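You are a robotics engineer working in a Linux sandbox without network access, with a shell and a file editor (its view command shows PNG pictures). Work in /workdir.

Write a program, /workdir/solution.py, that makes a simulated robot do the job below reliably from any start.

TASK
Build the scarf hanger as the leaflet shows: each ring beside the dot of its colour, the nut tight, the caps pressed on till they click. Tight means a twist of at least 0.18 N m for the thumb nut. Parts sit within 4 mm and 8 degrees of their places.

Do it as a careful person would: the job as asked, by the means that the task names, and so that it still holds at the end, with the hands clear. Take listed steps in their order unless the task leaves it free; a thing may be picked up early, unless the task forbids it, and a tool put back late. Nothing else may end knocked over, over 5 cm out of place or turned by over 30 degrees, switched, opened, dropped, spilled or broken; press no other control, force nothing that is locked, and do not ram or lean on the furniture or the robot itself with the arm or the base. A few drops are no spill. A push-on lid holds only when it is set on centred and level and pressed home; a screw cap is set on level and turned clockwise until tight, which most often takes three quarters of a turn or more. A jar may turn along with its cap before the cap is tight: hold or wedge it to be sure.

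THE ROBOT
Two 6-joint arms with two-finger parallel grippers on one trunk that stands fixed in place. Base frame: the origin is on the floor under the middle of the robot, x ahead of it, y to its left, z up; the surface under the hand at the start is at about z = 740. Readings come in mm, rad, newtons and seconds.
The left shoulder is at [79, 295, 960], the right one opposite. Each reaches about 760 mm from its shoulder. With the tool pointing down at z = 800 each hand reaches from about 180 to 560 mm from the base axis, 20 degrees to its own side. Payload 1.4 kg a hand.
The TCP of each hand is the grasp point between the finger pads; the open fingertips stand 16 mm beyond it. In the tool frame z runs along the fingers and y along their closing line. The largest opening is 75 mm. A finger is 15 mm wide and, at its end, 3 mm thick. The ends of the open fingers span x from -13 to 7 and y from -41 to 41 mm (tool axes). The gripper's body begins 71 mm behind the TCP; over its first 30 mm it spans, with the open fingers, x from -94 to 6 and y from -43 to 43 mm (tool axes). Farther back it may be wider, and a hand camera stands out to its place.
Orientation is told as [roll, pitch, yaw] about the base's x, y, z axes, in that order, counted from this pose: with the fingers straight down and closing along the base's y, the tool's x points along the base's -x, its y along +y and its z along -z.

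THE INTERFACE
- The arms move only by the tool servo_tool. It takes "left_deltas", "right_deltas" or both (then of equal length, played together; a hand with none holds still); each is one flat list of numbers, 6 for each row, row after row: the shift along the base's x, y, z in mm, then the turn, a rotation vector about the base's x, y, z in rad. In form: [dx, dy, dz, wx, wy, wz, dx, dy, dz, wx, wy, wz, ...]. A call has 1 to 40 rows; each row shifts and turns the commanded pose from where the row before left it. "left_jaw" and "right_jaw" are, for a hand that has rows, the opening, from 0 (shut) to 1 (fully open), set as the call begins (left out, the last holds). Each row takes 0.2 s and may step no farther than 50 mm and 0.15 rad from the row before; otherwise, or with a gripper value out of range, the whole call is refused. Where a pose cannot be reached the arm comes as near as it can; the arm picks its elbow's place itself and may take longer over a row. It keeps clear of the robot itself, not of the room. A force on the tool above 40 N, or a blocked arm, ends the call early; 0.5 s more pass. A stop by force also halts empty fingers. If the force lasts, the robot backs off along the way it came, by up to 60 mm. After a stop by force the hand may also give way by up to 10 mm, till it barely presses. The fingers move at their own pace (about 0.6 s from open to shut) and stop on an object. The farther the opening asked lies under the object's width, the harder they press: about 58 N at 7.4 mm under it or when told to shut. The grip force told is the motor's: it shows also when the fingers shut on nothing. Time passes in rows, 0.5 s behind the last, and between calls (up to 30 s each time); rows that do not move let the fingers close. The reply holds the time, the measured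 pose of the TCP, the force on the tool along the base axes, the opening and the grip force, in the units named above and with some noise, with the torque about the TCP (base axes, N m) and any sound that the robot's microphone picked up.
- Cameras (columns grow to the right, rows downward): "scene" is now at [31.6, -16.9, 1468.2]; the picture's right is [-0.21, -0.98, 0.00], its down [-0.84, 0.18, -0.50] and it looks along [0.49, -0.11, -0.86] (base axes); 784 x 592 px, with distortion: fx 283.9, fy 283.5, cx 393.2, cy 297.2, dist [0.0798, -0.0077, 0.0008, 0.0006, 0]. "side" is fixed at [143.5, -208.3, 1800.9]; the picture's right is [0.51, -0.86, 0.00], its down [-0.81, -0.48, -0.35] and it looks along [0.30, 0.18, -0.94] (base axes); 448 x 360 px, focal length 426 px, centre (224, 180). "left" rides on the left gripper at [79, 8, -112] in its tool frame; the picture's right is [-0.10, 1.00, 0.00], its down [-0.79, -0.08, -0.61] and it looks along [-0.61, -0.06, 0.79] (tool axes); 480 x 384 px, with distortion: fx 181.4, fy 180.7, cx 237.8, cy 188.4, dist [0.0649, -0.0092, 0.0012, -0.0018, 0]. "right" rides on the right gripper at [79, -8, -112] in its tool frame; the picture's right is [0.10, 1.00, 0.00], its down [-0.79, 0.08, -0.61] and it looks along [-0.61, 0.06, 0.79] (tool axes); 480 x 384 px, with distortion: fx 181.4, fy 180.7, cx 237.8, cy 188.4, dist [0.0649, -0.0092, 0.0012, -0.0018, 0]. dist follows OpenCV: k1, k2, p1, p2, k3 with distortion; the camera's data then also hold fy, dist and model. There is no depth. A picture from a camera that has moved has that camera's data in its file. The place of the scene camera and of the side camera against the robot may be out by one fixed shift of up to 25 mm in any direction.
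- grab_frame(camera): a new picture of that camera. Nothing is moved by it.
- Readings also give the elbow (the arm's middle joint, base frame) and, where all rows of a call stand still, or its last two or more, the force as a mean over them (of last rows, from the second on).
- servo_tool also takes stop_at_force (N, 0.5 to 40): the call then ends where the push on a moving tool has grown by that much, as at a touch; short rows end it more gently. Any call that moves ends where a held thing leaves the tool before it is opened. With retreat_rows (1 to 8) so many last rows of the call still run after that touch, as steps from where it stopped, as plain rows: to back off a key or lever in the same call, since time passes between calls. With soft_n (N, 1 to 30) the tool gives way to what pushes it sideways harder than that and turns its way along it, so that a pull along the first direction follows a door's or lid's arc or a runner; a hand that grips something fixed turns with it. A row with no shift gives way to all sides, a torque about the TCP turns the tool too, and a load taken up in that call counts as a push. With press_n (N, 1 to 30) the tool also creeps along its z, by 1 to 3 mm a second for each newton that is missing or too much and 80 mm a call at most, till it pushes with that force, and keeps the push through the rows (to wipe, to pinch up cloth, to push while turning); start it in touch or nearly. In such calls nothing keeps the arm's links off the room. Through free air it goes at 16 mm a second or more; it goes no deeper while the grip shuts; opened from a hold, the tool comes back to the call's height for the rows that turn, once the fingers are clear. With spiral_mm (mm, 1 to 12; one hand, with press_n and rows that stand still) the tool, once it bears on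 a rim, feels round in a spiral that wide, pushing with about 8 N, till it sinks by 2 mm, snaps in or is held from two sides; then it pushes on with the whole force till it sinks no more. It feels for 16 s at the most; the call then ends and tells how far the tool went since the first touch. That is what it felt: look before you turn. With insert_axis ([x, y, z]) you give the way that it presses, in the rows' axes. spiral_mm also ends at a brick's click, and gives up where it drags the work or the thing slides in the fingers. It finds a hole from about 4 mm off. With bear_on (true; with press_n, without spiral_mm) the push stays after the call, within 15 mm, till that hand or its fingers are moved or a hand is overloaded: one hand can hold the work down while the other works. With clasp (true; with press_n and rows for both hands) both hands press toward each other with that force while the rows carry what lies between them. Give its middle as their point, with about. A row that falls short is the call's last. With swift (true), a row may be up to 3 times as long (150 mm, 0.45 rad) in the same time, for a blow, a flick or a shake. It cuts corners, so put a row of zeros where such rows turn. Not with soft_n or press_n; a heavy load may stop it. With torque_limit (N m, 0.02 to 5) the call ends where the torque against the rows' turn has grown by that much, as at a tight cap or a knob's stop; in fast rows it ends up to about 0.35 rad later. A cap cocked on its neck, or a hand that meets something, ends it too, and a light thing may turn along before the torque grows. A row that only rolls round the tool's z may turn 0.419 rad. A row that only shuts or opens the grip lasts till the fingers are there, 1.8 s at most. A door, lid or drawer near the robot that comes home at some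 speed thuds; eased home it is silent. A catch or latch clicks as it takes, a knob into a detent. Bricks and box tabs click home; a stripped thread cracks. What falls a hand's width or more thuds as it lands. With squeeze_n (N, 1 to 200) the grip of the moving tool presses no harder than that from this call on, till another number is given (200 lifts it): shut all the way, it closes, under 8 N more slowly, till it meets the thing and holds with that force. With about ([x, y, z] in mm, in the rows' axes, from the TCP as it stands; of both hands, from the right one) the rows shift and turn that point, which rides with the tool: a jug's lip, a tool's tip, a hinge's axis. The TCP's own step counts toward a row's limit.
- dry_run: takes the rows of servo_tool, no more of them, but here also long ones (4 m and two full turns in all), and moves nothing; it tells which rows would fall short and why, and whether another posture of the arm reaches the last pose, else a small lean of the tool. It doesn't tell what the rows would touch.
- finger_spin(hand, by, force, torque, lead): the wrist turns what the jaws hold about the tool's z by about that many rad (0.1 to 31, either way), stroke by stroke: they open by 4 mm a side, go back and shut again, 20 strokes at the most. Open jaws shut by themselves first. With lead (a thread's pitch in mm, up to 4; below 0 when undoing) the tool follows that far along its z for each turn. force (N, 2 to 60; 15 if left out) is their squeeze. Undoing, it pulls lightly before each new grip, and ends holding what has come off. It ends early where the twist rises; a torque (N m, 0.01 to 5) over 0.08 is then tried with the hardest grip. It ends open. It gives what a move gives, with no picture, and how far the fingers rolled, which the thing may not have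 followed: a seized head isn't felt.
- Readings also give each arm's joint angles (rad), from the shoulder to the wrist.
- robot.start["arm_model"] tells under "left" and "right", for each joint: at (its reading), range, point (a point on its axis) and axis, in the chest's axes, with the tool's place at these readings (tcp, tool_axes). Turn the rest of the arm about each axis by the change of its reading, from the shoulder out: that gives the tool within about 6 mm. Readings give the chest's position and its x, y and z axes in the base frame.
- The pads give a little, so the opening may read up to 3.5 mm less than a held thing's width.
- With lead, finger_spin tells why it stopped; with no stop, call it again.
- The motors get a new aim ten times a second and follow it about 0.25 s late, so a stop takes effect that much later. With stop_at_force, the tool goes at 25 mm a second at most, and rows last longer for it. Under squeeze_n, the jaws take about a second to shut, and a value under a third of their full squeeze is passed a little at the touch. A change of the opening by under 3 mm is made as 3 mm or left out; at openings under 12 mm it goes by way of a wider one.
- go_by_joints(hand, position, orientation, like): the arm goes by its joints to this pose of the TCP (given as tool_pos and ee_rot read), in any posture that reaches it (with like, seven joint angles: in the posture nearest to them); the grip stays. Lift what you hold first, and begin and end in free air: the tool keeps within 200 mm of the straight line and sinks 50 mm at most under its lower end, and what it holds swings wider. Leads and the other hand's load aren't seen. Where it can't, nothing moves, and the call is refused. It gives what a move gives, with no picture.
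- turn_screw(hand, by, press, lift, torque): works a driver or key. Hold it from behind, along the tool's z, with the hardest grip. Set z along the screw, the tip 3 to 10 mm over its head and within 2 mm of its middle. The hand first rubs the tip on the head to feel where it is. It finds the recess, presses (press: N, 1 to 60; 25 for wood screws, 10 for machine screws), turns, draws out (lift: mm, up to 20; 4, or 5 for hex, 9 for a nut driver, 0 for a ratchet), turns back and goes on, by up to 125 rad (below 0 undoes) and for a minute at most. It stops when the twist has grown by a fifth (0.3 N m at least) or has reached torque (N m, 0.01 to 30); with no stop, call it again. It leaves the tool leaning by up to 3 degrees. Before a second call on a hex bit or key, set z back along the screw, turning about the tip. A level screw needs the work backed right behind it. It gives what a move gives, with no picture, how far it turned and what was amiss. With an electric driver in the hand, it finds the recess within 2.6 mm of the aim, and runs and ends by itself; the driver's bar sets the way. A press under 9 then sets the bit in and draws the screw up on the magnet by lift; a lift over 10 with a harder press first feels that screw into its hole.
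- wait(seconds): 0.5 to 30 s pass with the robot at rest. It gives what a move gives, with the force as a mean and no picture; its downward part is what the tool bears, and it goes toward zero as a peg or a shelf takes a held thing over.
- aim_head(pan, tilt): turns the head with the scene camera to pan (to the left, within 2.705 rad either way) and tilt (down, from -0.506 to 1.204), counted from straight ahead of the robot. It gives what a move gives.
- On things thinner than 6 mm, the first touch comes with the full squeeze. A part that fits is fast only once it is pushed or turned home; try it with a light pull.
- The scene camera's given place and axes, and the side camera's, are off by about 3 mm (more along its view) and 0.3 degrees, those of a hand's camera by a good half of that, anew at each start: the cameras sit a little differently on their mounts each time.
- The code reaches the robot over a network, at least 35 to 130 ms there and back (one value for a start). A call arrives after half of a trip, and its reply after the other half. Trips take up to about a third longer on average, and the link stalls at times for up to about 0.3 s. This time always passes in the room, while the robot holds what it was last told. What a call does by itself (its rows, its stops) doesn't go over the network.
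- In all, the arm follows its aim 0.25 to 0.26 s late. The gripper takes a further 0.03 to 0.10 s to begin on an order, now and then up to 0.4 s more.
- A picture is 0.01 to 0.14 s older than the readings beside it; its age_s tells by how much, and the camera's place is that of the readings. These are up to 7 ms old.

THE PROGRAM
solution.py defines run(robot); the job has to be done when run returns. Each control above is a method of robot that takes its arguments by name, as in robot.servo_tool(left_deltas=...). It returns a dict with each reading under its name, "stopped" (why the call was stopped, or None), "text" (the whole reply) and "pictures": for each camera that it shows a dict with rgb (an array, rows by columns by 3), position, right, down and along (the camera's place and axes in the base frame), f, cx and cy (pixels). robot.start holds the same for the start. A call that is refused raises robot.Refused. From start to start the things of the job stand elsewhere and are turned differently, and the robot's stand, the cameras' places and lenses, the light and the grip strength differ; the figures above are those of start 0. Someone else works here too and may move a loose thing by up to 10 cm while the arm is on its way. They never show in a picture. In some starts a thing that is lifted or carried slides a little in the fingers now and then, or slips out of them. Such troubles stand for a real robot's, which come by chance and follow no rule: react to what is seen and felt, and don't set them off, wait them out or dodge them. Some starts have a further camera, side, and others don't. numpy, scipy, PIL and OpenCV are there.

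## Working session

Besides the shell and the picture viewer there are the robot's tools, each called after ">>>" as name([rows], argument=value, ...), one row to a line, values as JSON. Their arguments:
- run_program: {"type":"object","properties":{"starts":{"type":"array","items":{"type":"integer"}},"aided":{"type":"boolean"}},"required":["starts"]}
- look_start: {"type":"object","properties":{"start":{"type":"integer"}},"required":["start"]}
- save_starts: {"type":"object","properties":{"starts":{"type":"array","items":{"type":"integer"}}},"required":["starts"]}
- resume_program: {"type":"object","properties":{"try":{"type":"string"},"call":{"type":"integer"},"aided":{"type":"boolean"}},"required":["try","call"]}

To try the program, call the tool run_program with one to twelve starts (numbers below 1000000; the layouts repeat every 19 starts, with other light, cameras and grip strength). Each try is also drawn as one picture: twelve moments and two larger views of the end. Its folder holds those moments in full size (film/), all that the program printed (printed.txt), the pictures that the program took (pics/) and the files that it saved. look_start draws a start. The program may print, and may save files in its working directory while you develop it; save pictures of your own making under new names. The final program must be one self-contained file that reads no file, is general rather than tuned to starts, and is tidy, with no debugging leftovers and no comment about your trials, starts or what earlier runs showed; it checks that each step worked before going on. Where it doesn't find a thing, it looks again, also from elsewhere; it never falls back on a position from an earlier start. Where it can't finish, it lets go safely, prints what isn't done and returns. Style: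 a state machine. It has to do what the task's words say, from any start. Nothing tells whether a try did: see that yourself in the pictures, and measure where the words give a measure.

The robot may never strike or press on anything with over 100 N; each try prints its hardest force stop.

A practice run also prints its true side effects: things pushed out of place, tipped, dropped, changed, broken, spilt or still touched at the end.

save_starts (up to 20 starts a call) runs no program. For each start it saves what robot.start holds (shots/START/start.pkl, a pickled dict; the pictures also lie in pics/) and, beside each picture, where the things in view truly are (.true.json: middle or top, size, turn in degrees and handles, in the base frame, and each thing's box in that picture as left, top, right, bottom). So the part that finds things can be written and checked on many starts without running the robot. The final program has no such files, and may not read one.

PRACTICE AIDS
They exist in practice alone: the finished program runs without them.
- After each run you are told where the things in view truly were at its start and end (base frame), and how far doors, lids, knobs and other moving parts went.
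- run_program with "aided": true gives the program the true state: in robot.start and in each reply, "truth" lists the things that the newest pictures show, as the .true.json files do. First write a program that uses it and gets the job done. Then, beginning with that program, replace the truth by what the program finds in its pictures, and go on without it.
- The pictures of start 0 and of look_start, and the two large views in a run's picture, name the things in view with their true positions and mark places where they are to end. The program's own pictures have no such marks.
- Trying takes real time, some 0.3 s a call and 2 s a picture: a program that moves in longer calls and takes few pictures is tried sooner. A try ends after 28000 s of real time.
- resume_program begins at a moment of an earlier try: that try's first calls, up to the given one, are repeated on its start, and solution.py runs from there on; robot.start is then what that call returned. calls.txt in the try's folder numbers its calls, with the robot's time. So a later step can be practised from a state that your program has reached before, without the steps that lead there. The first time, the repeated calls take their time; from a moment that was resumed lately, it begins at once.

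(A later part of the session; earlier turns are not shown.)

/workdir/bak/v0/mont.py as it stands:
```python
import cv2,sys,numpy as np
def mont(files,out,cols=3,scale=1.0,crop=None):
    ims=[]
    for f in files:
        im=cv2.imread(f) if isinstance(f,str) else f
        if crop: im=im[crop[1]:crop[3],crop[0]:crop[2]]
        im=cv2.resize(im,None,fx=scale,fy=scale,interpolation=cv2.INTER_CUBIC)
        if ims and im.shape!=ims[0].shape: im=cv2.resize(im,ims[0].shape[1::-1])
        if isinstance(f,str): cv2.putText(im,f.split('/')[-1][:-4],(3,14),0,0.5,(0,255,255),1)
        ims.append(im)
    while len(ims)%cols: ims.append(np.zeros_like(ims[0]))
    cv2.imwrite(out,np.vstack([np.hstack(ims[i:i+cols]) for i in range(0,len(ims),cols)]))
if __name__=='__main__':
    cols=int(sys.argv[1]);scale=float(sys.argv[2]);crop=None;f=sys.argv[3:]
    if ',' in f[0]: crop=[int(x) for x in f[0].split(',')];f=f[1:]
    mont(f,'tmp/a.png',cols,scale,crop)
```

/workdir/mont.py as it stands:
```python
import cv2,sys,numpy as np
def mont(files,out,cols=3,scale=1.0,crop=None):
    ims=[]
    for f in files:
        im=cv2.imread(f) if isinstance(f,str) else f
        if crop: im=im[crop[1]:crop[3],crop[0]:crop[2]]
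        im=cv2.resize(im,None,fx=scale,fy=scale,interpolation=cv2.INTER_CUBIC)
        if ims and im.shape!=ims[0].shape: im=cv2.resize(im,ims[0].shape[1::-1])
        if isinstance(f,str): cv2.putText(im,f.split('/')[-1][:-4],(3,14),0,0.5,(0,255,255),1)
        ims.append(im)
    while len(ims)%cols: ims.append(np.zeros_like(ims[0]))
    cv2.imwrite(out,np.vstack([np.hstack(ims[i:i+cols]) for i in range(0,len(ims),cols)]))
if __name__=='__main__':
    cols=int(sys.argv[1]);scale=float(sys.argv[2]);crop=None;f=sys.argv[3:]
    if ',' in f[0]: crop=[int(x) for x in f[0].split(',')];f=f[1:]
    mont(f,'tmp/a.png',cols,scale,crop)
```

>>> run_program(starts=[186,187,188,191,192,194,195,200,204,208,209,215], aided=false)

```text
start 186: the program ran to its end; ended at 1681 s after 905 calls; force stops 0; side effects: none; picture: runs/046_start186/film.png
truly, at the start (base frame, mm): hanger bar middle [352.0, 31.0, 755.0], turned 92.0 degrees; hanger ring middle [470.0, -335.0, 746.0], turned -84.0 degrees; hanger ring middle [581.0, -372.0, 746.0], turned -43.0 degrees; hanger ring middle [355.0, -267.0, 746.0], turned -131.0 degrees; hanger ring middle [427.0, -429.0, 746.0], turned -65.0 degrees; hanger ring middle [490.0, -197.0, 746.0], turned 175.0 degrees; hanger hook middle [580.0, 346.0, 746.0], turned 19.0 degrees; clamp disc middle [672.0, 301.0, 744.0], turned 20.0 degrees; thumb nut middle [522.0, 202.0, 746.0], turned -70.0 degrees; ring cap middle [427.0, 205.0, 747.0], turned 121.0 degrees; ring cap middle [380.0, 282.0, 747.0], turned -56.0 degrees; ring cap middle [426.0, 254.0, 747.0], turned 137.0 degrees; ring cap middle [369.0, 339.0, 747.0], turned 28.0 degrees; ring cap middle [472.0, 311.0, 747.0], turned -179.0 degrees; leaflet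 middle [639.0, 15.0, 888.0], turned -90.0 degrees; red tape gun middle [224.0, 584.0, 769.0], turned 10.0 degrees
truly, at the end (base frame, mm): hanger bar middle [411.0, -39.0, 756.0], turned 87.0 degrees; hanger ring middle [458.0, -197.0, 746.0], turned 87.0 degrees; hanger ring middle [462.0, -119.0, 746.0], turned 87.0 degrees; hanger ring middle [467.0, -42.0, 746.0], turned 87.0 degrees; hanger ring middle [472.0, 36.0, 746.0], turned 87.0 degrees; hanger ring middle [476.0, 113.0, 746.0], turned 87.0 degrees; hanger hook middle [351.0, -35.0, 746.0], turned 86.0 degrees; clamp disc middle [393.0, -38.0, 756.0], turned -26.0 degrees; thumb nut middle [393.0, -38.0, 766.0], turned -101.0 degrees; ring cap middle [427.0, -196.0, 758.0], turned 124.0 degrees; ring cap middle [436.0, -41.0, 758.0], turned -51.0 degrees; ring cap middle [441.0, 37.0, 758.0], turned 141.0 degrees; ring cap middle [432.0, -119.0, 758.0], turned 33.0 degrees; ring cap middle [446.0, 115.0, 758.0], turned -175.0 degrees; red tape gun middle [224.0, 584.0, 769.0], turned 10.0 degrees; rolled undercap middle [210.0, -625.0, 775.0], turned -90.0 degrees
truly, parts that move: brown carton right top flap turns from 90 (shut) to 0 (open) degrees: -0 at the start, -0 to -0 on the way, -0 at the end
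Trying to put the part on its pin: the cap has slid in the fingers.
The hanger is built.

start 187: the program ran to its end; ended at 1581 s after 863 calls; force stops 0; side effects: none; picture: runs/046_start187/film.png
truly, at the start (base frame, mm): hanger bar middle [450.0, -55.0, 755.0], turned -90.0 degrees; hanger ring middle [563.0, -456.0, 746.0], turned 179.0 degrees; hanger ring middle [643.0, -336.0, 746.0], turned -84.0 degrees; hanger ring middle [362.0, -335.0, 746.0], turned 161.0 degrees; hanger ring middle [423.0, -451.0, 746.0], turned 138.0 degrees; hanger ring middle [478.0, -339.0, 746.0], turned -114.0 degrees; hanger hook middle [577.0, 336.0, 746.0], turned -122.0 degrees; clamp disc middle [530.0, 69.0, 744.0], turned -137.0 degrees; thumb nut middle [542.0, 236.0, 746.0], turned 171.0 degrees; ring cap middle [415.0, 217.0, 747.0], turned 134.0 degrees; ring cap middle [420.0, 257.0, 747.0], turned -3.0 degrees; ring cap middle [334.0, 186.0, 747.0], turned 128.0 degrees; ring cap middle [481.0, 221.0, 747.0], turned 120.0 degrees; ring cap middle [405.0, 335.0, 747.0], turned -7.0 degrees; leaflet middle [638.0, -60.0, 888.0], turned -89.0 degrees; red tape gun middle [224.0, 534.0, 769.0], turned 10.0 degrees
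truly, at the end (base frame, mm): hanger bar middle [412.0, -53.0, 756.0], turned -90.0 degrees; hanger ring middle [355.0, 104.0, 746.0], turned -92.0 degrees; hanger ring middle [354.0, 26.0, 746.0], turned -91.0 degrees; hanger ring middle [354.0, -53.0, 746.0], turned -90.0 degrees; hanger ring middle [354.0, -130.0, 746.0], turned -92.0 degrees; hanger ring middle [354.0, -208.0, 746.0], turned -91.0 degrees; hanger hook middle [472.0, -53.0, 746.0], turned -89.0 degrees; clamp disc middle [429.0, -54.0, 756.0], turned -167.0 degrees; thumb nut middle [429.0, -53.0, 766.0], turned 150.0 degrees; ring cap middle [386.0, -209.0, 758.0], turned 92.0 degrees; ring cap middle [386.0, -131.0, 758.0], turned 4.0 degrees; ring cap middle [386.0, 25.0, 758.0], turned 135.0 degrees; ring cap middle [386.0, -53.0, 758.0], turned 125.0 degrees; ring cap middle [386.0, 103.0, 758.0], turned -9.0 degrees; red tape gun middle [224.0, 534.0, 769.0], turned 10.0 degrees; rolled undercap middle [210.0, -675.0, 775.0], turned -90.0 degrees
truly, parts that move: brown carton right wall turns from 90 (shut) to 0 (open) degrees: 2 at the start, 2 to 2 on the way, 2 at the end
The hanger is built.

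start 188: the program ran to its end; ended at 1727 s after 986 calls; force stops 0; side effects: none; picture: runs/046_start188/film.png
truly, at the start (base frame, mm): hanger bar middle [367.0, -37.0, 755.0], turned 94.0 degrees; hanger ring middle [513.0, -426.0, 746.0], turned -145.0 degrees; hanger ring middle [618.0, -324.0, 746.0], turned -10.0 degrees; hanger ring middle [381.0, -312.0, 746.0], turned -98.0 degrees; hanger ring middle [394.0, -472.0, 746.0], turned 118.0 degrees; hanger ring middle [508.0, -319.0, 746.0], turned -90.0 degrees; hanger hook middle [573.0, 296.0, 746.0], turned -18.0 degrees; clamp disc middle [457.0, 68.0, 744.0], turned 86.0 degrees; thumb nut middle [515.0, 4.0, 746.0], turned 49.0 degrees; ring cap middle [452.0, 183.0, 747.0], turned 102.0 degrees; ring cap middle [452.0, 128.0, 747.0], turned -35.0 degrees; ring cap middle [489.0, 347.0, 747.0], turned -100.0 degrees; ring cap middle [530.0, 179.0, 747.0], turned -80.0 degrees; ring cap middle [425.0, 249.0, 747.0], turned -175.0 degrees; leaflet middle [633.0, -38.0, 888.0], turned -90.0 degrees; red tape gun middle [224.0, 534.0, 769.0], turned 10.0 degrees
truly, at the end (base frame, mm): hanger bar middle [403.0, -74.0, 756.0], turned 86.0 degrees; hanger ring middle [448.0, -233.0, 746.0], turned 85.0 degrees; hanger ring middle [454.0, -155.0, 746.0], turned 86.0 degrees; hanger ring middle [460.0, -78.0, 746.0], turned 86.0 degrees; hanger ring middle [466.0, 1.0, 746.0], turned 87.0 degrees; hanger ring middle [471.0, 78.0, 746.0], turned 86.0 degrees; hanger hook middle [343.0, -70.0, 746.0], turned 87.0 degrees; clamp disc middle [386.0, -72.0, 756.0], turned 116.0 degrees; thumb nut middle [386.0, -72.0, 766.0], turned 16.0 degrees; ring cap middle [418.0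, -231.0, 758.0], turned 107.0 degrees; ring cap middle [423.0, -153.0, 758.0], turned -34.0 degrees; ring cap middle [435.0, 2.0, 758.0], turned -98.0 degrees; ring cap middle [440.0, 80.0, 758.0], turned -78.0 degrees; ring cap middle [429.0, -76.0, 758.0], turned -171.0 degrees; red tape gun middle [224.0, 534.0, 769.0], turned 10.0 degrees; rolled undercap middle [210.0, -675.0, 775.0], turned -90.0 degrees
truly, parts that move: brown carton right wall turns from 90 (shut) to 0 (open) degrees: 2 at the start, 2 to 2 on the way, 2 at the end
Trying to take a part: the green ring is not where it was.
Trying to put the part on its pin: the cap has slid in the fingers.
Trying to put the part on its pin: the cap has slid in the fingers.
The hanger is built.

start 191: the program ran to its end; ended at 1477 s after 792 calls; force stops 0; side effects: none; picture: runs/046_start191/film.png
truly, at the start (base frame, mm): hanger bar middle [433.0, 63.0, 755.0], turned -92.0 degrees; hanger ring middle [450.0, -353.0, 746.0], turned 53.0 degrees; hanger ring middle [554.0, -280.0, 746.0], turned 15.0 degrees; hanger ring middle [296.0, -163.0, 746.0], turned 124.0 degrees; hanger ring middle [341.0, -327.0, 746.0], turned -93.0 degrees; hanger ring middle [407.0, -196.0, 746.0], turned -89.0 degrees; hanger hook middle [403.0, 412.0, 746.0], turned 76.0 degrees; clamp disc middle [517.0, 316.0, 744.0], turned 90.0 degrees; thumb nut middle [469.0, 318.0, 746.0], turned 89.0 degrees; ring cap middle [341.0, 257.0, 747.0], turned 46.0 degrees; ring cap middle [333.0, 330.0, 747.0], turned 10.0 degrees; ring cap middle [306.0, 220.0, 747.0], turned 82.0 degrees; ring cap middle [405.0, 301.0, 747.0], turned -99.0 degrees; ring cap middle [289.0, 462.0, 747.0],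 turned 139.0 degrees; lip balm middle [240.0, -575.0, 772.0], turned -90.0 degrees; scarf slide middle [275.0, -650.0, 750.0], turned -90.0 degrees
truly, at the end (base frame, mm): hanger bar middle [385.0, -8.0, 756.0], turned -97.0 degrees; hanger ring middle [348.0, 155.0, 746.0], turned -98.0 degrees; hanger ring middle [339.0, 78.0, 746.0], turned -99.0 degrees; hanger ring middle [329.0, 0.0, 746.0], turned -99.0 degrees; hanger ring middle [318.0, -77.0, 746.0], turned -99.0 degrees; hanger ring middle [309.0, -155.0, 746.0], turned -98.0 degrees; hanger hook middle [446.0, -15.0, 746.0], turned -95.0 degrees; clamp disc middle [403.0, -11.0, 756.0], turned 48.0 degrees; thumb nut middle [402.0, -11.0, 766.0], turned 67.0 degrees; ring cap middle [340.0, -160.0, 758.0], turned 47.0 degrees; ring cap middle [370.0, 72.0, 758.0], turned 10.0 degrees; ring cap middle [350.0, -82.0, 758.0], turned 82.0 degrees; ring cap middle [360.0, -5.0, 758.0], turned -101.0 degrees; ring cap middle [380.0, 150.0, 758.0], turned 139.0 degrees; lip balm middle [240.0, -575.0, 772.0], turned -90.0 degrees; rolled undercap middle [160.0, -575.0, 775.0], turned -90.0 degrees
Trying to see that the part sits in its seat: the hook does not sit in its seat.
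The hanger is built.

start 192: the program ran to its end; ended at 1579 s after 853 calls; force stops 0; side effects: none; picture: runs/046_start192/film.png
truly, at the start (base frame, mm): hanger bar middle [352.0, 105.0, 755.0], turned 91.0 degrees; hanger ring middle [370.0, -418.0, 746.0], turned -94.0 degrees; hanger ring middle [564.0, -240.0, 746.0], turned 41.0 degrees; hanger ring middle [320.0, -160.0, 746.0], turned 75.0 degrees; hanger ring middle [333.0, -279.0, 746.0], turned -59.0 degrees; hanger ring middle [446.0, -250.0, 746.0], turned -80.0 degrees; hanger hook middle [458.0, 406.0, 746.0], turned -39.0 degrees; clamp disc middle [593.0, 389.0, 744.0], turned 30.0 degrees; thumb nut middle [457.0, 170.0, 746.0], turned 168.0 degrees; ring cap middle [278.0, 211.0, 747.0], turned 96.0 degrees; ring cap middle [456.0, 280.0, 747.0], turned 51.0 degrees; ring cap middle [312.0, 420.0, 747.0], turned 150.0 degrees; ring cap middle [310.0, 358.0, 747.0], turned -148.0 degrees; ring cap middle [361.0, 411.0, 747.0], turned -171.0 degrees; lip balm middle [240.0, -575.0, 772.0], turned -90.0 degrees; scarf slide middle [275.0, -650.0, 750.0], turned -90.0 degrees
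truly, at the end (base frame, mm): hanger bar middle [365.0, 99.0, 756.0], turned 84.0 degrees; hanger ring middle [403.0, -62.0, 746.0], turned 84.0 degrees; hanger ring middle [413.0, 16.0, 746.0], turned 85.0 degrees; hanger ring middle [421.0, 93.0, 746.0], turned 83.0 degrees; hanger ring middle [429.0, 170.0, 746.0], turned 84.0 degrees; hanger ring middle [438.0, 248.0, 746.0], turned 84.0 degrees; hanger hook middle [305.0, 105.0, 746.0], turned 84.0 degrees; clamp disc middle [348.0, 100.0, 756.0], turned -95.0 degrees; thumb nut middle [347.0, 101.0, 766.0], turned -109.0 degrees; ring cap middle [382.0, 18.0, 758.0], turned 97.0 degrees; ring cap middle [408.0, 251.0, 758.0], turned 53.0 degrees; ring cap middle [399.0, 173.0, 758.0], turned 150.0 degrees; ring cap middle [373.0, -59.0, 758.0], turned -147.0 degrees; ring cap middle [390.0, 96.0, 758.0], turned -172.0 degrees; rolled undercap middle [160.0, -575.0, 775.0], turned -90.0 degrees; lip balm middle [240.0, -575.0, 772.0], turned -90.0 degrees
Trying to see that the part sits in its seat: the hook does not sit in its seat.
Trying to see that the part sits in its seat: the hook does not sit in its seat.
The hanger is built.

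start 194: the program ran to its end; ended at 1391 s after 765 calls; force stops 0; side effects: none; picture: runs/046_start194/film.png
truly, at the start (base frame, mm): hanger bar middle [300.0, 2.0, 755.0], turned -90.0 degrees; hanger ring middle [409.0, -441.0, 746.0], turned -98.0 degrees; hanger ring middle [514.0, -327.0, 746.0], turned -66.0 degrees; hanger ring middle [307.0, -310.0, 746.0], turned 8.0 degrees; hanger ring middle [241.0, -430.0, 746.0], turned -9.0 degrees; hanger ring middle [401.0, -306.0, 746.0], turned 173.0 degrees; hanger hook middle [483.0, 387.0, 746.0], turned -67.0 degrees; clamp disc middle [485.0, 269.0, 744.0], turned -32.0 degrees; thumb nut middle [410.0, 89.0, 746.0], turned 44.0 degrees; ring cap middle [310.0, 300.0, 747.0], turned -158.0 degrees; ring cap middle [250.0, 280.0, 747.0], turned -122.0 degrees; ring cap middle [262.0, 357.0, 747.0], turned 88.0 degrees; ring cap middle [370.0, 230.0, 747.0], turned -27.0 degrees; ring cap middle [349.0, 353.0, 747.0], turned 45.0 degrees; leaflet middle [528.0, 2.0, 888.0], turned -90.0 degrees; rolled undercap middle [110.0, -625.0, 775.0], turned -90.0 degrees
truly, at the end (base frame, mm): hanger bar middle [340.0, 36.0, 756.0], turned -94.0 degrees; hanger ring middle [293.0, 196.0, 746.0], turned -95.0 degrees; hanger ring middle [288.0, 117.0, 746.0], turned -94.0 degrees; hanger ring middle [283.0, 40.0, 746.0], turned -93.0 degrees; hanger ring middle [279.0, -38.0, 746.0], turned -94.0 degrees; hanger ring middle [273.0, -115.0, 746.0], turned -94.0 degrees; hanger hook middle [401.0, 33.0, 746.0], turned -91.0 degrees; clamp disc middle [358.0, 35.0, 756.0], turned -18.0 degrees; thumb nut middle [358.0, 35.0, 766.0], turned 24.0 degrees; ring cap middle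 [305.0, -118.0, 758.0], turned -156.0 degrees; ring cap middle [320.0, 115.0, 758.0], turned -119.0 degrees; ring cap middle [315.0, 37.0, 758.0], turned 90.0 degrees; ring cap middle [325.0, 193.0, 758.0], turned -24.0 degrees; ring cap middle [310.0, -41.0, 758.0], turned 46.0 degrees; lip balm middle [190.0, -625.0, 772.0], turned -90.0 degrees; red tape gun middle [124.0, 584.0, 769.0], turned 10.0 degrees
The hanger is built.

start 195: the program ran to its end; ended at 1764 s after 983 calls; force stops 0; side effects: none; picture: runs/046_start195/film.png
truly, at the start (base frame, mm): hanger bar middle [451.0, -67.0, 755.0], turned -71.0 degrees; hanger ring middle [554.0, -478.0, 746.0], turned -58.0 degrees; hanger ring middle [666.0, -403.0, 746.0], turned 83.0 degrees; hanger ring middle [446.0, -375.0, 746.0], turned -99.0 degrees; hanger ring middle [430.0, -486.0, 746.0], turned -38.0 degrees; hanger ring middle [548.0, -347.0, 746.0], turned -173.0 degrees; hanger hook middle [622.0, 268.0, 746.0], turned -180.0 degrees; clamp disc middle [626.0, 167.0, 744.0], turned -74.0 degrees; thumb nut middle [533.0, 181.0, 746.0], turned 134.0 degrees; ring cap middle [395.0, 178.0, 747.0], turned 74.0 degrees; ring cap middle [470.0, 160.0, 747.0], turned -130.0 degrees; ring cap middle [457.0, 200.0, 747.0], turned 135.0 degrees; ring cap middle [474.0, 312.0, 747.0], turned -155.0 degrees; ring cap middle [414.0, 233.0, 747.0], turned -62.0 degrees; red tape gun middle [274.0, 484.0, 769.0], turned 10.0 degrees; brown carton right top flap middle [325.0, 710.0, 744.0], turned to -0.0 degrees (shut 90.0, open 0.0)
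truly, at the end (base frame, mm): hanger bar middle [465.0, -93.0, 756.0], turned -94.0 degrees; hanger ring middle [421.0, 68.0, 746.0], turned -96.0 degrees; hanger ring middle [414.0, -11.0, 746.0], turned -95.0 degrees; hanger ring middle [408.0, -88.0, 746.0], turned -96.0 degrees; hanger ring middle [402.0, -166.0, 746.0], turned -95.0 degrees; hanger ring middle [396.0, -244.0, 746.0], turned -95.0 degrees; hanger hook middle [525.0, -98.0, 746.0], turned -94.0 degrees; clamp disc middle [482.0, -95.0, 756.0], turned -59.0 degrees; thumb nut middle [483.0, -94.0, 766.0], turned 83.0 degrees; ring cap middle [446.0, -13.0, 758.0], turned 76.0 degrees; ring cap middle [434.0, -169.0, 758.0], turned -129.0 degrees; ring cap middle [452.0, 64.0, 758.0], turned 138.0 degrees; ring cap middle [428.0, -247.0, 758.0], turned -167.0 degrees; ring cap middle [440.0, -91.0, 758.0], turned -62.0 degrees; red tape gun middle [274.0, 484.0, 769.0], turned 10.0 degrees; perfume roller middle [180.0, -725.0, 774.0], turned -90.0 degrees
truly, parts that move: brown carton right top flap turns from 90 (shut) to 0 (open) degrees: -0 at the start, -0 to -0 on the way, -0 at the end; brown carton right wall turns from 90 (shut) to 0 (open) degrees: 2 at the start, 2 to 2 on the way, 2 at the end
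Trying to take a part: a finger has landed on something beside the cap.
The hanger is built.

start 200: the program ran to its end; ended at 1539 s after 859 calls; force stops 0; side effects: none; picture: runs/046_start200/film.png
truly, at the start (base frame, mm): hanger bar middle [334.0, -24.0, 755.0], turned -81.0 degrees; hanger ring middle [511.0, -405.0, 746.0], turned -94.0 degrees; hanger ring middle [568.0, -303.0, 746.0], turned 114.0 degrees; hanger ring middle [342.0, -285.0, 746.0], turned -88.0 degrees; hanger ring middle [339.0, -429.0, 746.0], turned -15.0 degrees; hanger ring middle [455.0, -314.0, 746.0], turned -87.0 degrees; hanger hook middle [573.0, 327.0, 746.0], turned 125.0 degrees; clamp disc middle [470.0, 417.0, 744.0], turned -49.0 degrees; thumb nut middle [536.0, 237.0, 746.0], turned 165.0 degrees; ring cap middle [339.0, 266.0, 747.0], turned -72.0 degrees; ring cap middle [355.0, 221.0, 747.0], turned 98.0 degrees; ring cap middle [321.0, 308.0, 747.0], turned -54.0 degrees; ring cap middle [409.0, 384.0, 747.0], turned -38.0 degrees; ring cap middle [466.0, 353.0, 747.0], turned -103.0 degrees; lip balm middle [240.0, -625.0, 772.0], turned -90.0 degrees; perfume roller middle [80.0, -625.0, 774.0], turned -90.0 degrees
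truly, at the end (base frame, mm): hanger bar middle [339.0, -91.0, 756.0], turned -90.0 degrees; hanger ring middle [282.0, 66.0, 746.0], turned -91.0 degrees; hanger ring middle [282.0, -12.0, 746.0], turned -91.0 degrees; hanger ring middle [281.0, -90.0, 746.0], turned -92.0 degrees; hanger ring middle [281.0, -168.0, 746.0], turned -91.0 degrees; hanger ring middle [281.0, -246.0, 746.0], turned -92.0 degrees; hanger hook middle [398.0, -91.0, 746.0], turned -89.0 degrees; clamp disc middle [356.0, -91.0, 756.0], turned -37.0 degrees; thumb nut middle [356.0, -91.0, 766.0], turned 92.0 degrees; ring cap middle [313.0, -91.0, 758.0], turned -66.0 degrees; ring cap middle [312.0, -247.0, 758.0], turned 104.0 degrees; ring cap middle [314.0, 65.0, 758.0], turned -48.0 degrees; ring cap middle [312.0, -169.0, 758.0], turned -32.0 degrees; ring cap middle [314.0, -13.0, 758.0], turned -96.0 degrees; red tape gun middle [174.0, 584.0, 769.0], turned 10.0 degrees; lip balm middle [240.0, -625.0, 772.0], turned -90.0 degrees
The hanger is built.

start 204: the program ran to its end; ended at 1418 s after 751 calls; force stops 0; side effects: none; picture: runs/046_start204/film.png
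truly, at the start (base frame, mm): hanger bar middle [440.0, -3.0, 755.0], turned -90.0 degrees; hanger ring middle [484.0, -406.0, 746.0], turned 9.0 degrees; hanger ring middle [609.0, -337.0, 746.0], turned -119.0 degrees; hanger ring middle [396.0, -277.0, 746.0], turned 19.0 degrees; hanger ring middle [369.0, -402.0, 746.0], turned -150.0 degrees; hanger ring middle [497.0, -303.0, 746.0], turned -86.0 degrees; hanger hook middle [603.0, 378.0, 746.0], turned 63.0 degrees; clamp disc middle [455.0, 393.0, 744.0], turned -165.0 degrees; thumb nut middle [540.0, 289.0, 746.0], turned 11.0 degrees; ring cap middle [359.0, 172.0, 747.0], turned 24.0 degrees; ring cap middle [567.0, 238.0, 747.0], turned -81.0 degrees; ring cap middle [343.0, 338.0, 747.0], turned 68.0 degrees; ring cap middle [468.0, 260.0, 747.0], turned 81.0 degrees; ring cap middle [349.0, 425.0, 747.0], turned -90.0 degrees; lip balm middle [290.0, -625.0, 772.0], turned -90.0 degrees; rolled undercap middle [210.0, -625.0, 775.0], turned -90.0 degrees
truly, at the end (base frame, mm): hanger bar middle [418.0, 2.0, 756.0], turned -90.0 degrees; hanger ring middle [362.0, 160.0, 746.0], turned -91.0 degrees; hanger ring middle [361.0, 82.0, 746.0], turned -93.0 degrees; hanger ring middle [360.0, 4.0, 746.0], turned -91.0 degrees; hanger ring middle [360.0, -75.0, 746.0], turned -90.0 degrees; hanger ring middle [359.0, -152.0, 746.0], turned -91.0 degrees; hanger hook middle [478.0, 2.0, 746.0], turned -91.0 degrees; clamp disc middle [435.0, 3.0, 756.0], turned -157.0 degrees; thumb nut middle [435.0, 2.0, 766.0], turned -21.0 degrees; ring cap middle [392.0, -75.0, 758.0], turned 19.0 degrees; ring cap middle [391.0, -153.0, 758.0], turned -77.0 degrees; ring cap middle [393.0, 81.0, 758.0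], turned 74.0 degrees; ring cap middle [392.0, 3.0, 758.0], turned 88.0 degrees; ring cap middle [393.0, 159.0, 758.0], turned -82.0 degrees; red tape gun middle [224.0, 584.0, 769.0], turned 10.0 degrees; rolled undercap middle [210.0, -625.0, 775.0], turned -90.0 degrees
The hanger is built.

start 208: the program ran to its end; ended at 1768 s after 911 calls; force stops 0; side effects: none; picture: runs/046_start208/film.png
truly, at the start (base frame, mm): hanger bar middle [495.0, -172.0, 755.0], turned 116.0 degrees; hanger ring middle [672.0, -556.0, 746.0], turned -78.0 degrees; hanger ring middle [644.0, -458.0, 746.0], turned -5.0 degrees; hanger ring middle [423.0, -436.0, 746.0], turned 160.0 degrees; hanger ring middle [416.0, -542.0, 746.0], turned 111.0 degrees; hanger ring middle [547.0, -454.0, 746.0], turned -86.0 degrees; hanger hook middle [565.0, 233.0, 746.0], turned 37.0 degrees; clamp disc middle [690.0, 244.0, 744.0], turned 6.0 degrees; thumb nut middle [546.0, 125.0, 746.0], turned 20.0 degrees; ring cap middle [406.0, 131.0, 747.0], turned -138.0 degrees; ring cap middle [467.0, 124.0, 747.0], turned 127.0 degrees; ring cap middle [468.0, 231.0, 747.0], turned -57.0 degrees; ring cap middle [444.0, 182.0, 747.0], turned 25.0 degrees; ring cap middle [409.0, 277.0, 747.0], turned -42.0 degrees; red tape gun middle [274.0, 434.0, 769.0], turned 10.0 degrees; brown carton right wall middle [240.0, 660.0, 744.0], turned to 2.0 degrees (shut 90.0, open 0.0)
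truly, at the end (base frame, mm): hanger bar middle [467.0, -208.0, 756.0], turned 84.0 degrees; hanger ring middle [507.0, -369.0, 746.0], turned 85.0 degrees; hanger ring middle [515.0, -291.0, 746.0], turned 84.0 degrees; hanger ring middle [523.0, -213.0, 746.0], turned 85.0 degrees; hanger ring middle [531.0, -136.0, 746.0], turned 85.0 degrees; hanger ring middle [539.0, -58.0, 746.0], turned 85.0 degrees; hanger hook middle [408.0, -201.0, 746.0], turned 83.0 degrees; clamp disc middle [450.0, -207.0, 756.0], turned 8.0 degrees; thumb nut middle [449.0, -206.0, 766.0], turned -4.0 degrees; ring cap middle [492.0, -211.0, 758.0], turned -137.0 degrees; ring cap middle [508.0, -56.0, 758.0], turned 127.0 degrees; ring cap middle [500.0, -133.0, 758.0], turned -57.0 degrees; ring cap middle [476.0, -366.0, 758.0], turned 26.0 degrees; ring cap middle [484.0, -288.0, 758.0], turned -42.0 degrees; red tape gun middle [274.0, 434.0, 769.0], turned 10.0 degrees; brown carton right wall middle [240.0, 660.0, 744.0], turned to 2.0 degrees (shut 90.0, open 0.0)
truly, parts that move: brown carton right wall turns from 90 (shut) to 0 (open) degrees: 2 at the start, 2 to 2 on the way, 2 at the end
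The hanger is built.

start 209: the program ran to its end; ended at 1564 s after 821 calls; force stops 0; side effects: none; picture: runs/046_start209/film.png
truly, at the start (base frame, mm): hanger bar middle [427.0, -64.0, 755.0], turned -92.0 degrees; hanger ring middle [535.0, -438.0, 746.0], turned -108.0 degrees; hanger ring middle [620.0, -326.0, 746.0], turned -138.0 degrees; hanger ring middle [355.0, -356.0, 746.0], turned 175.0 degrees; hanger ring middle [386.0, -475.0, 746.0], turned -160.0 degrees; hanger ring middle [503.0, -322.0, 746.0], turned -73.0 degrees; hanger hook middle [526.0, 339.0, 746.0], turned -13.0 degrees; clamp disc middle [627.0, 311.0, 744.0], turned 93.0 degrees; thumb nut middle [647.0, 221.0, 746.0], turned -97.0 degrees; ring cap middle [432.0, 214.0, 747.0], turned -59.0 degrees; ring cap middle [372.0, 210.0, 747.0], turned 65.0 degrees; ring cap middle [358.0, 253.0, 747.0], turned -59.0 degrees; ring cap middle [406.0, 255.0, 747.0], turned 57.0 degrees; ring cap middle [371.0, 328.0, 747.0], turned -154.0 degrees; leaflet middle [597.0, -30.0, 888.0], turned -82.0 degrees; red tape gun middle [224.0, 534.0, 769.0], turned 10.0 degrees
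truly, at the end (base frame, mm): hanger bar middle [404.0, -99.0, 756.0], turned -90.0 degrees; hanger ring middle [347.0, 57.0, 746.0], turned -90.0 degrees; hanger ring middle [347.0, -20.0, 746.0], turned -91.0 degrees; hanger ring middle [347.0, -99.0, 746.0], turned -90.0 degrees; hanger ring middle [347.0, -177.0, 746.0], turned -90.0 degrees; hanger ring middle [347.0, -255.0, 746.0], turned -90.0 degrees; hanger hook middle [464.0, -99.0, 746.0], turned -88.0 degrees; clamp disc middle [421.0, -99.0, 756.0], turned 66.0 degrees; thumb nut middle [422.0, -99.0, 766.0], turned -129.0 degrees; ring cap middle [379.0, -99.0, 758.0], turned -53.0 degrees; ring cap middle [379.0, -255.0, 758.0], turned 92.0 degrees; ring cap middle [379.0, -21.0, 758.0], turned -52.0 degrees; ring cap middle [379.0, 57.0, 758.0], turned 52.0 degrees; ring cap middle [379.0, -177.0, 758.0], turned -162.0 degrees; red tape gun middle [224.0, 534.0, 769.0], turned 10.0 degrees; rolled undercap middle [210.0, -675.0, 775.0], turned -90.0 degrees
truly, parts that move: brown carton right wall turns from 90 (shut) to 0 (open) degrees: 2 at the start, 2 to 2 on the way, 2 at the end
Trying to take a part: the cap is not where it was.
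The hanger is built.

start 215: the program ran to its end; ended at 2224 s after 1165 calls; force stops 0; side effects: none; picture: runs/046_start215/film.png
truly, at the start (base frame, mm): hanger bar middle [542.0, -105.0, 755.0], turned -90.0 degrees; hanger ring middle [621.0, -582.0, 746.0], turned -96.0 degrees; hanger ring middle [718.0, -442.0, 746.0], turned 103.0 degrees; hanger ring middle [478.0, -392.0, 746.0], turned -78.0 degrees; hanger ring middle [572.0, -480.0, 746.0], turned 179.0 degrees; hanger ring middle [594.0, -365.0, 746.0], turned -107.0 degrees; hanger hook middle [604.0, 340.0, 746.0], turned 143.0 degrees; clamp disc middle [446.0, 234.0, 744.0], turned 39.0 degrees; thumb nut middle [611.0, 174.0, 746.0], turned 134.0 degrees; ring cap middle [461.0, 70.0, 747.0], turned 106.0 degrees; ring cap middle [622.0, 77.0, 747.0], turned 49.0 degrees; ring cap middle [437.0, 132.0, 747.0], turned -70.0 degrees; ring cap middle [534.0, 234.0, 747.0], turned 33.0 degrees; ring cap middle [505.0, 325.0, 747.0], turned -58.0 degrees; red tape gun middle [324.0, 484.0, 769.0], turned 10.0 degrees; brown carton right wall middle [290.0, 710.0, 744.0], turned to 2.0 degrees (shut 90.0, open 0.0)
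truly, at the end (base frame, mm): hanger bar middle [512.0, -177.0, 756.0], turned -89.0 degrees; hanger ring middle [452.0, -22.0, 746.0], turned -90.0 degrees; hanger ring middle [454.0, -100.0, 746.0], turned -90.0 degrees; hanger ring middle [455.0, -178.0, 746.0], turned -89.0 degrees; hanger ring middle [456.0, -256.0, 746.0], turned -89.0 degrees; hanger ring middle [457.0, -333.0, 746.0], turned -90.0 degrees; hanger hook middle [572.0, -178.0, 746.0], turned -91.0 degrees; clamp disc middle [530.0, -177.0, 756.0], turned 14.0 degrees; thumb nut middle [530.0, -177.0, 766.0], turned 84.0 degrees; ring cap middle [488.0, -256.0, 758.0], turned 101.0 degrees; ring cap middle [489.0, -334.0, 758.0], turned 47.0 degrees; ring cap middle [484.0, -22.0, 758.0], turned -72.0 degrees; ring cap middle [487.0, -178.0, 758.0], turned 29.0 degrees; ring cap middle [485.0, -100.0, 758.0], turned -62.0 degrees; red tape gun middle [324.0, 484.0, 769.0], turned 10.0 degrees; perfume roller middle [230.0, -725.0, 774.0], turned -90.0 degrees
truly, parts that move: brown carton right wall turns from 90 (shut) to 0 (open) degrees: 2 at the start, 2 to 2 on the way, 2 at the end; brown carton right bottom flap turns from 90 (shut) to 0 (open) degrees: -0 at the start, -0 to -0 on the way, -0 at the end
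Trying to take a part: the hook is not where it was.
Trying to take a part: the hook is not where it was.
Trying to take a part: the hook is not where it was.
Trying to take a part: the hook is not where it was.
Trying to take a part: the hook is not where it was.
Trying to take a part: the hook is not where it was.
Trying to take a part: the hook is not where it was.
Trying to take a part: the hook is not where it was.
Trying to put the part on its pin: the thumb nut has slipped out of the fingers.
Trying to put the part on its pin: the cap has slid in the fingers.
The hanger is built.
```

```bash
cd /workdir; python3 - <<'E'
import glob,cv2,numpy as np,json,re
ims=[]
for d in sorted(glob.glob('runs/046_start*')):
    f=sorted(glob.glob(d+'/pics/*_scene.png'),key=lambda p:int(p.split('/')[-1].split('_')[0]))[-1]
    im=cv2.imread(f)[215:385,270:540];im=cv2.resize(im,None,fx=1.9,fy=1.9,interpolation=cv2.INTER_CUBIC);cv2.putText(im,d[-3:],(4,18),0,.6,(0,255,255),2);ims.append(im)
cv2.imwrite('tmp/b.png',np.vstack([np.hstack(ims[i:i+3]) for i in range(0,12,3)]))
E
ls runs/046_start215/pics | grep png | sed -n 20,62p | tr '\n' ' '
```

```text
046_right.png 048_right.png 051_scene.png 054_right.png 065_right.png 076_scene.png 079_right.png 091_right.png 093_right.png 096_right.png 1001_right.png 1003_right.png 1005_right.png 1007_right.png 1009_right.png 1011_right.png 101_scene.png 1021_scene.png 1023_left.png 1035_left.png 1046_scene.png 1049_right.png 104_left.png 1060_right.png 1063_right.png 1065_right.png 1067_right.png 1069_right.png 1071_right.png 1082_scene.png 1085_left.png 108_left.png 1096_left.png 1107_scene.png 1110_right.png 1122_right.png 1125_right.png 1127_right.png 1129_right.png 1131_right.png 1133_right.png 1135_right.png 1137_right.png 
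```

View /workdir/tmp/b.png

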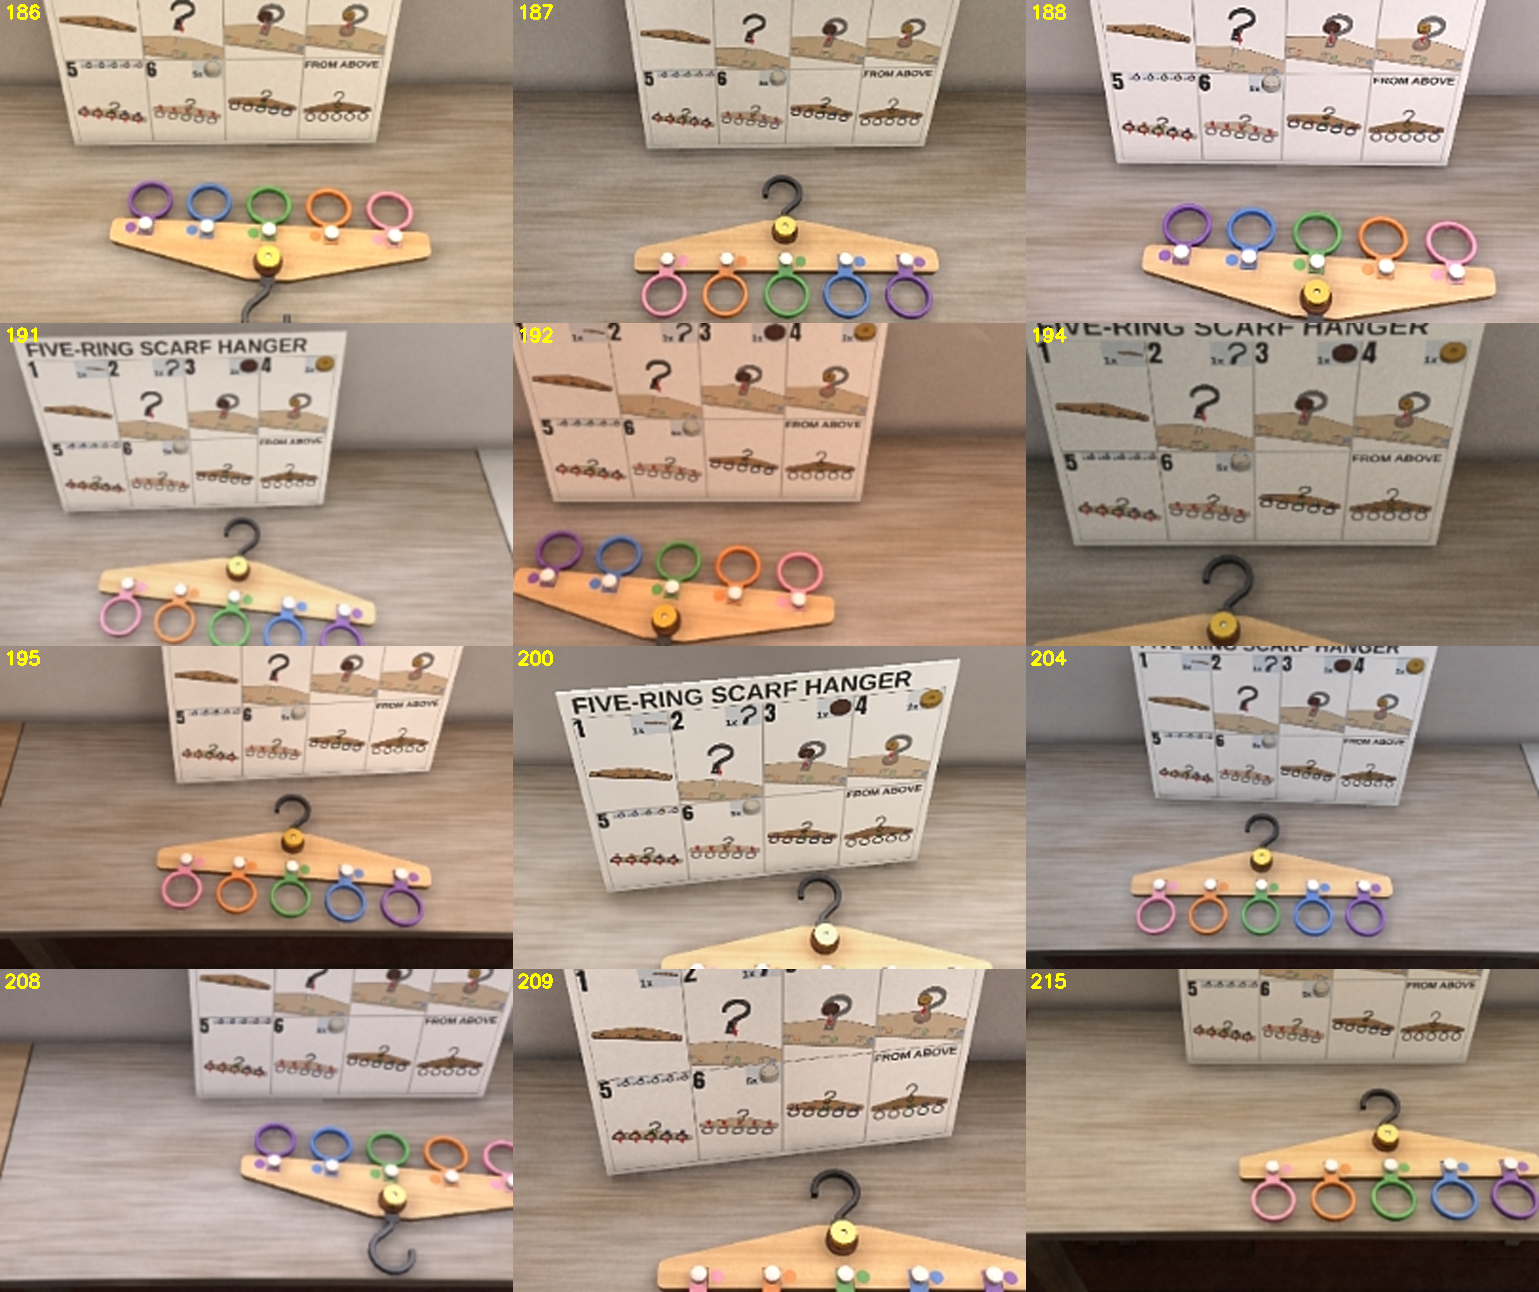

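```bash
cd /workdir && P=runs/046_start215/pics; L=$(ls $P | grep png | sort -n | awk -F_ '$1>=101 && $1<=175' | tr '\n' ' '); echo $L; python3 mont.py 4 0.8 $(for f in $L; do echo $P/$f; done | grep left | head -12); python3 - <<'E'
import glob,cv2,numpy as np
ims=[]
for d in ('runs/046_start194','runs/046_start200'):
    f=sorted(glob.glob(d+'/pics/*_scene.png'),key=lambda p:int(p.split('/')[-1].split('_')[0]))[-1]
    ims.append(cv2.resize(cv2.imread(f)[320:470,260:580],None,fx=2,fy=2,interpolation=cv2.INTER_CUBIC))
cv2.imwrite('tmp/b.png',np.hstack(ims))
E
```

```text
101_scene.png 104_left.png 108_left.png 120_left.png 130_scene.png 134_right.png 137_scene.png 140_right.png 144_scene.png 147_right.png 151_scene.png 154_right.png 158_scene.png 161_right.png 165_scene.png 168_right.png 172_scene.png 175_right.png
```

View /workdir/tmp/a.png

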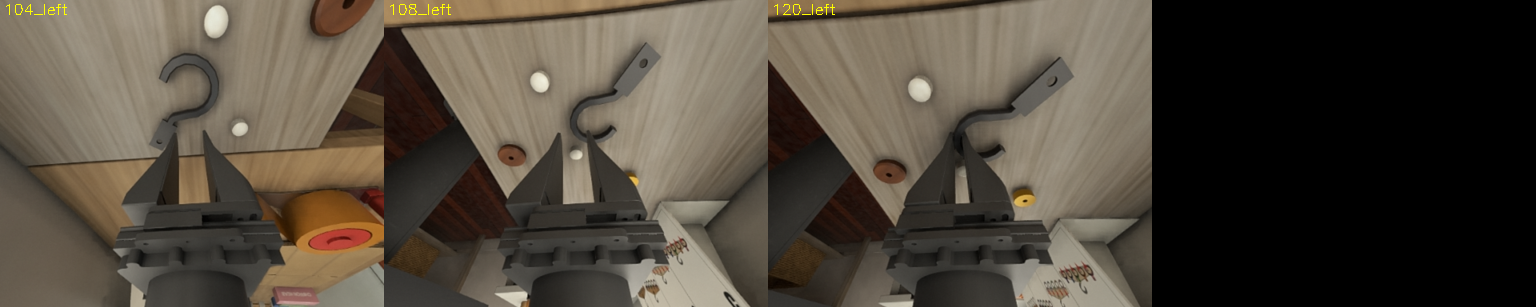

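View /workdir/tmp/b.png

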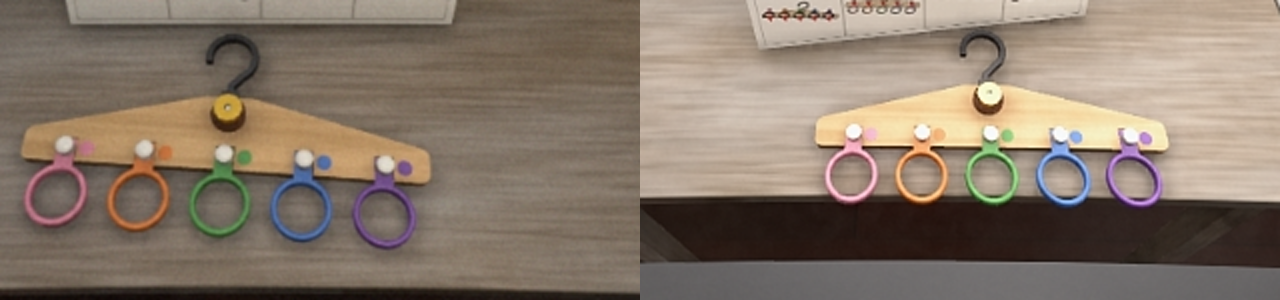

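```bash
cd /workdir && P=runs/046_start215/pics; ls $P | grep png | sort -n | awk -F_ '$1>=175 && $1<=215' | tr '\n' ' '; python3 mont.py 4 0.8 $P/{134,140,147,154,161,168,175}_right.png $(ls $P | grep -E "(left|right).png" | sort -n | awk -F_ '$1>175' | head -5 | sed "s#^#$P/#"); cp tmp/a.png tmp/b.png; python3 mont.py 1 3 300,230,560,360 $P/137_scene.png
```

```text
175_right.png 179_scene.png 182_right.png 186_scene.png 188_left.png 200_left.png 210_scene.png 213_right.png 
```

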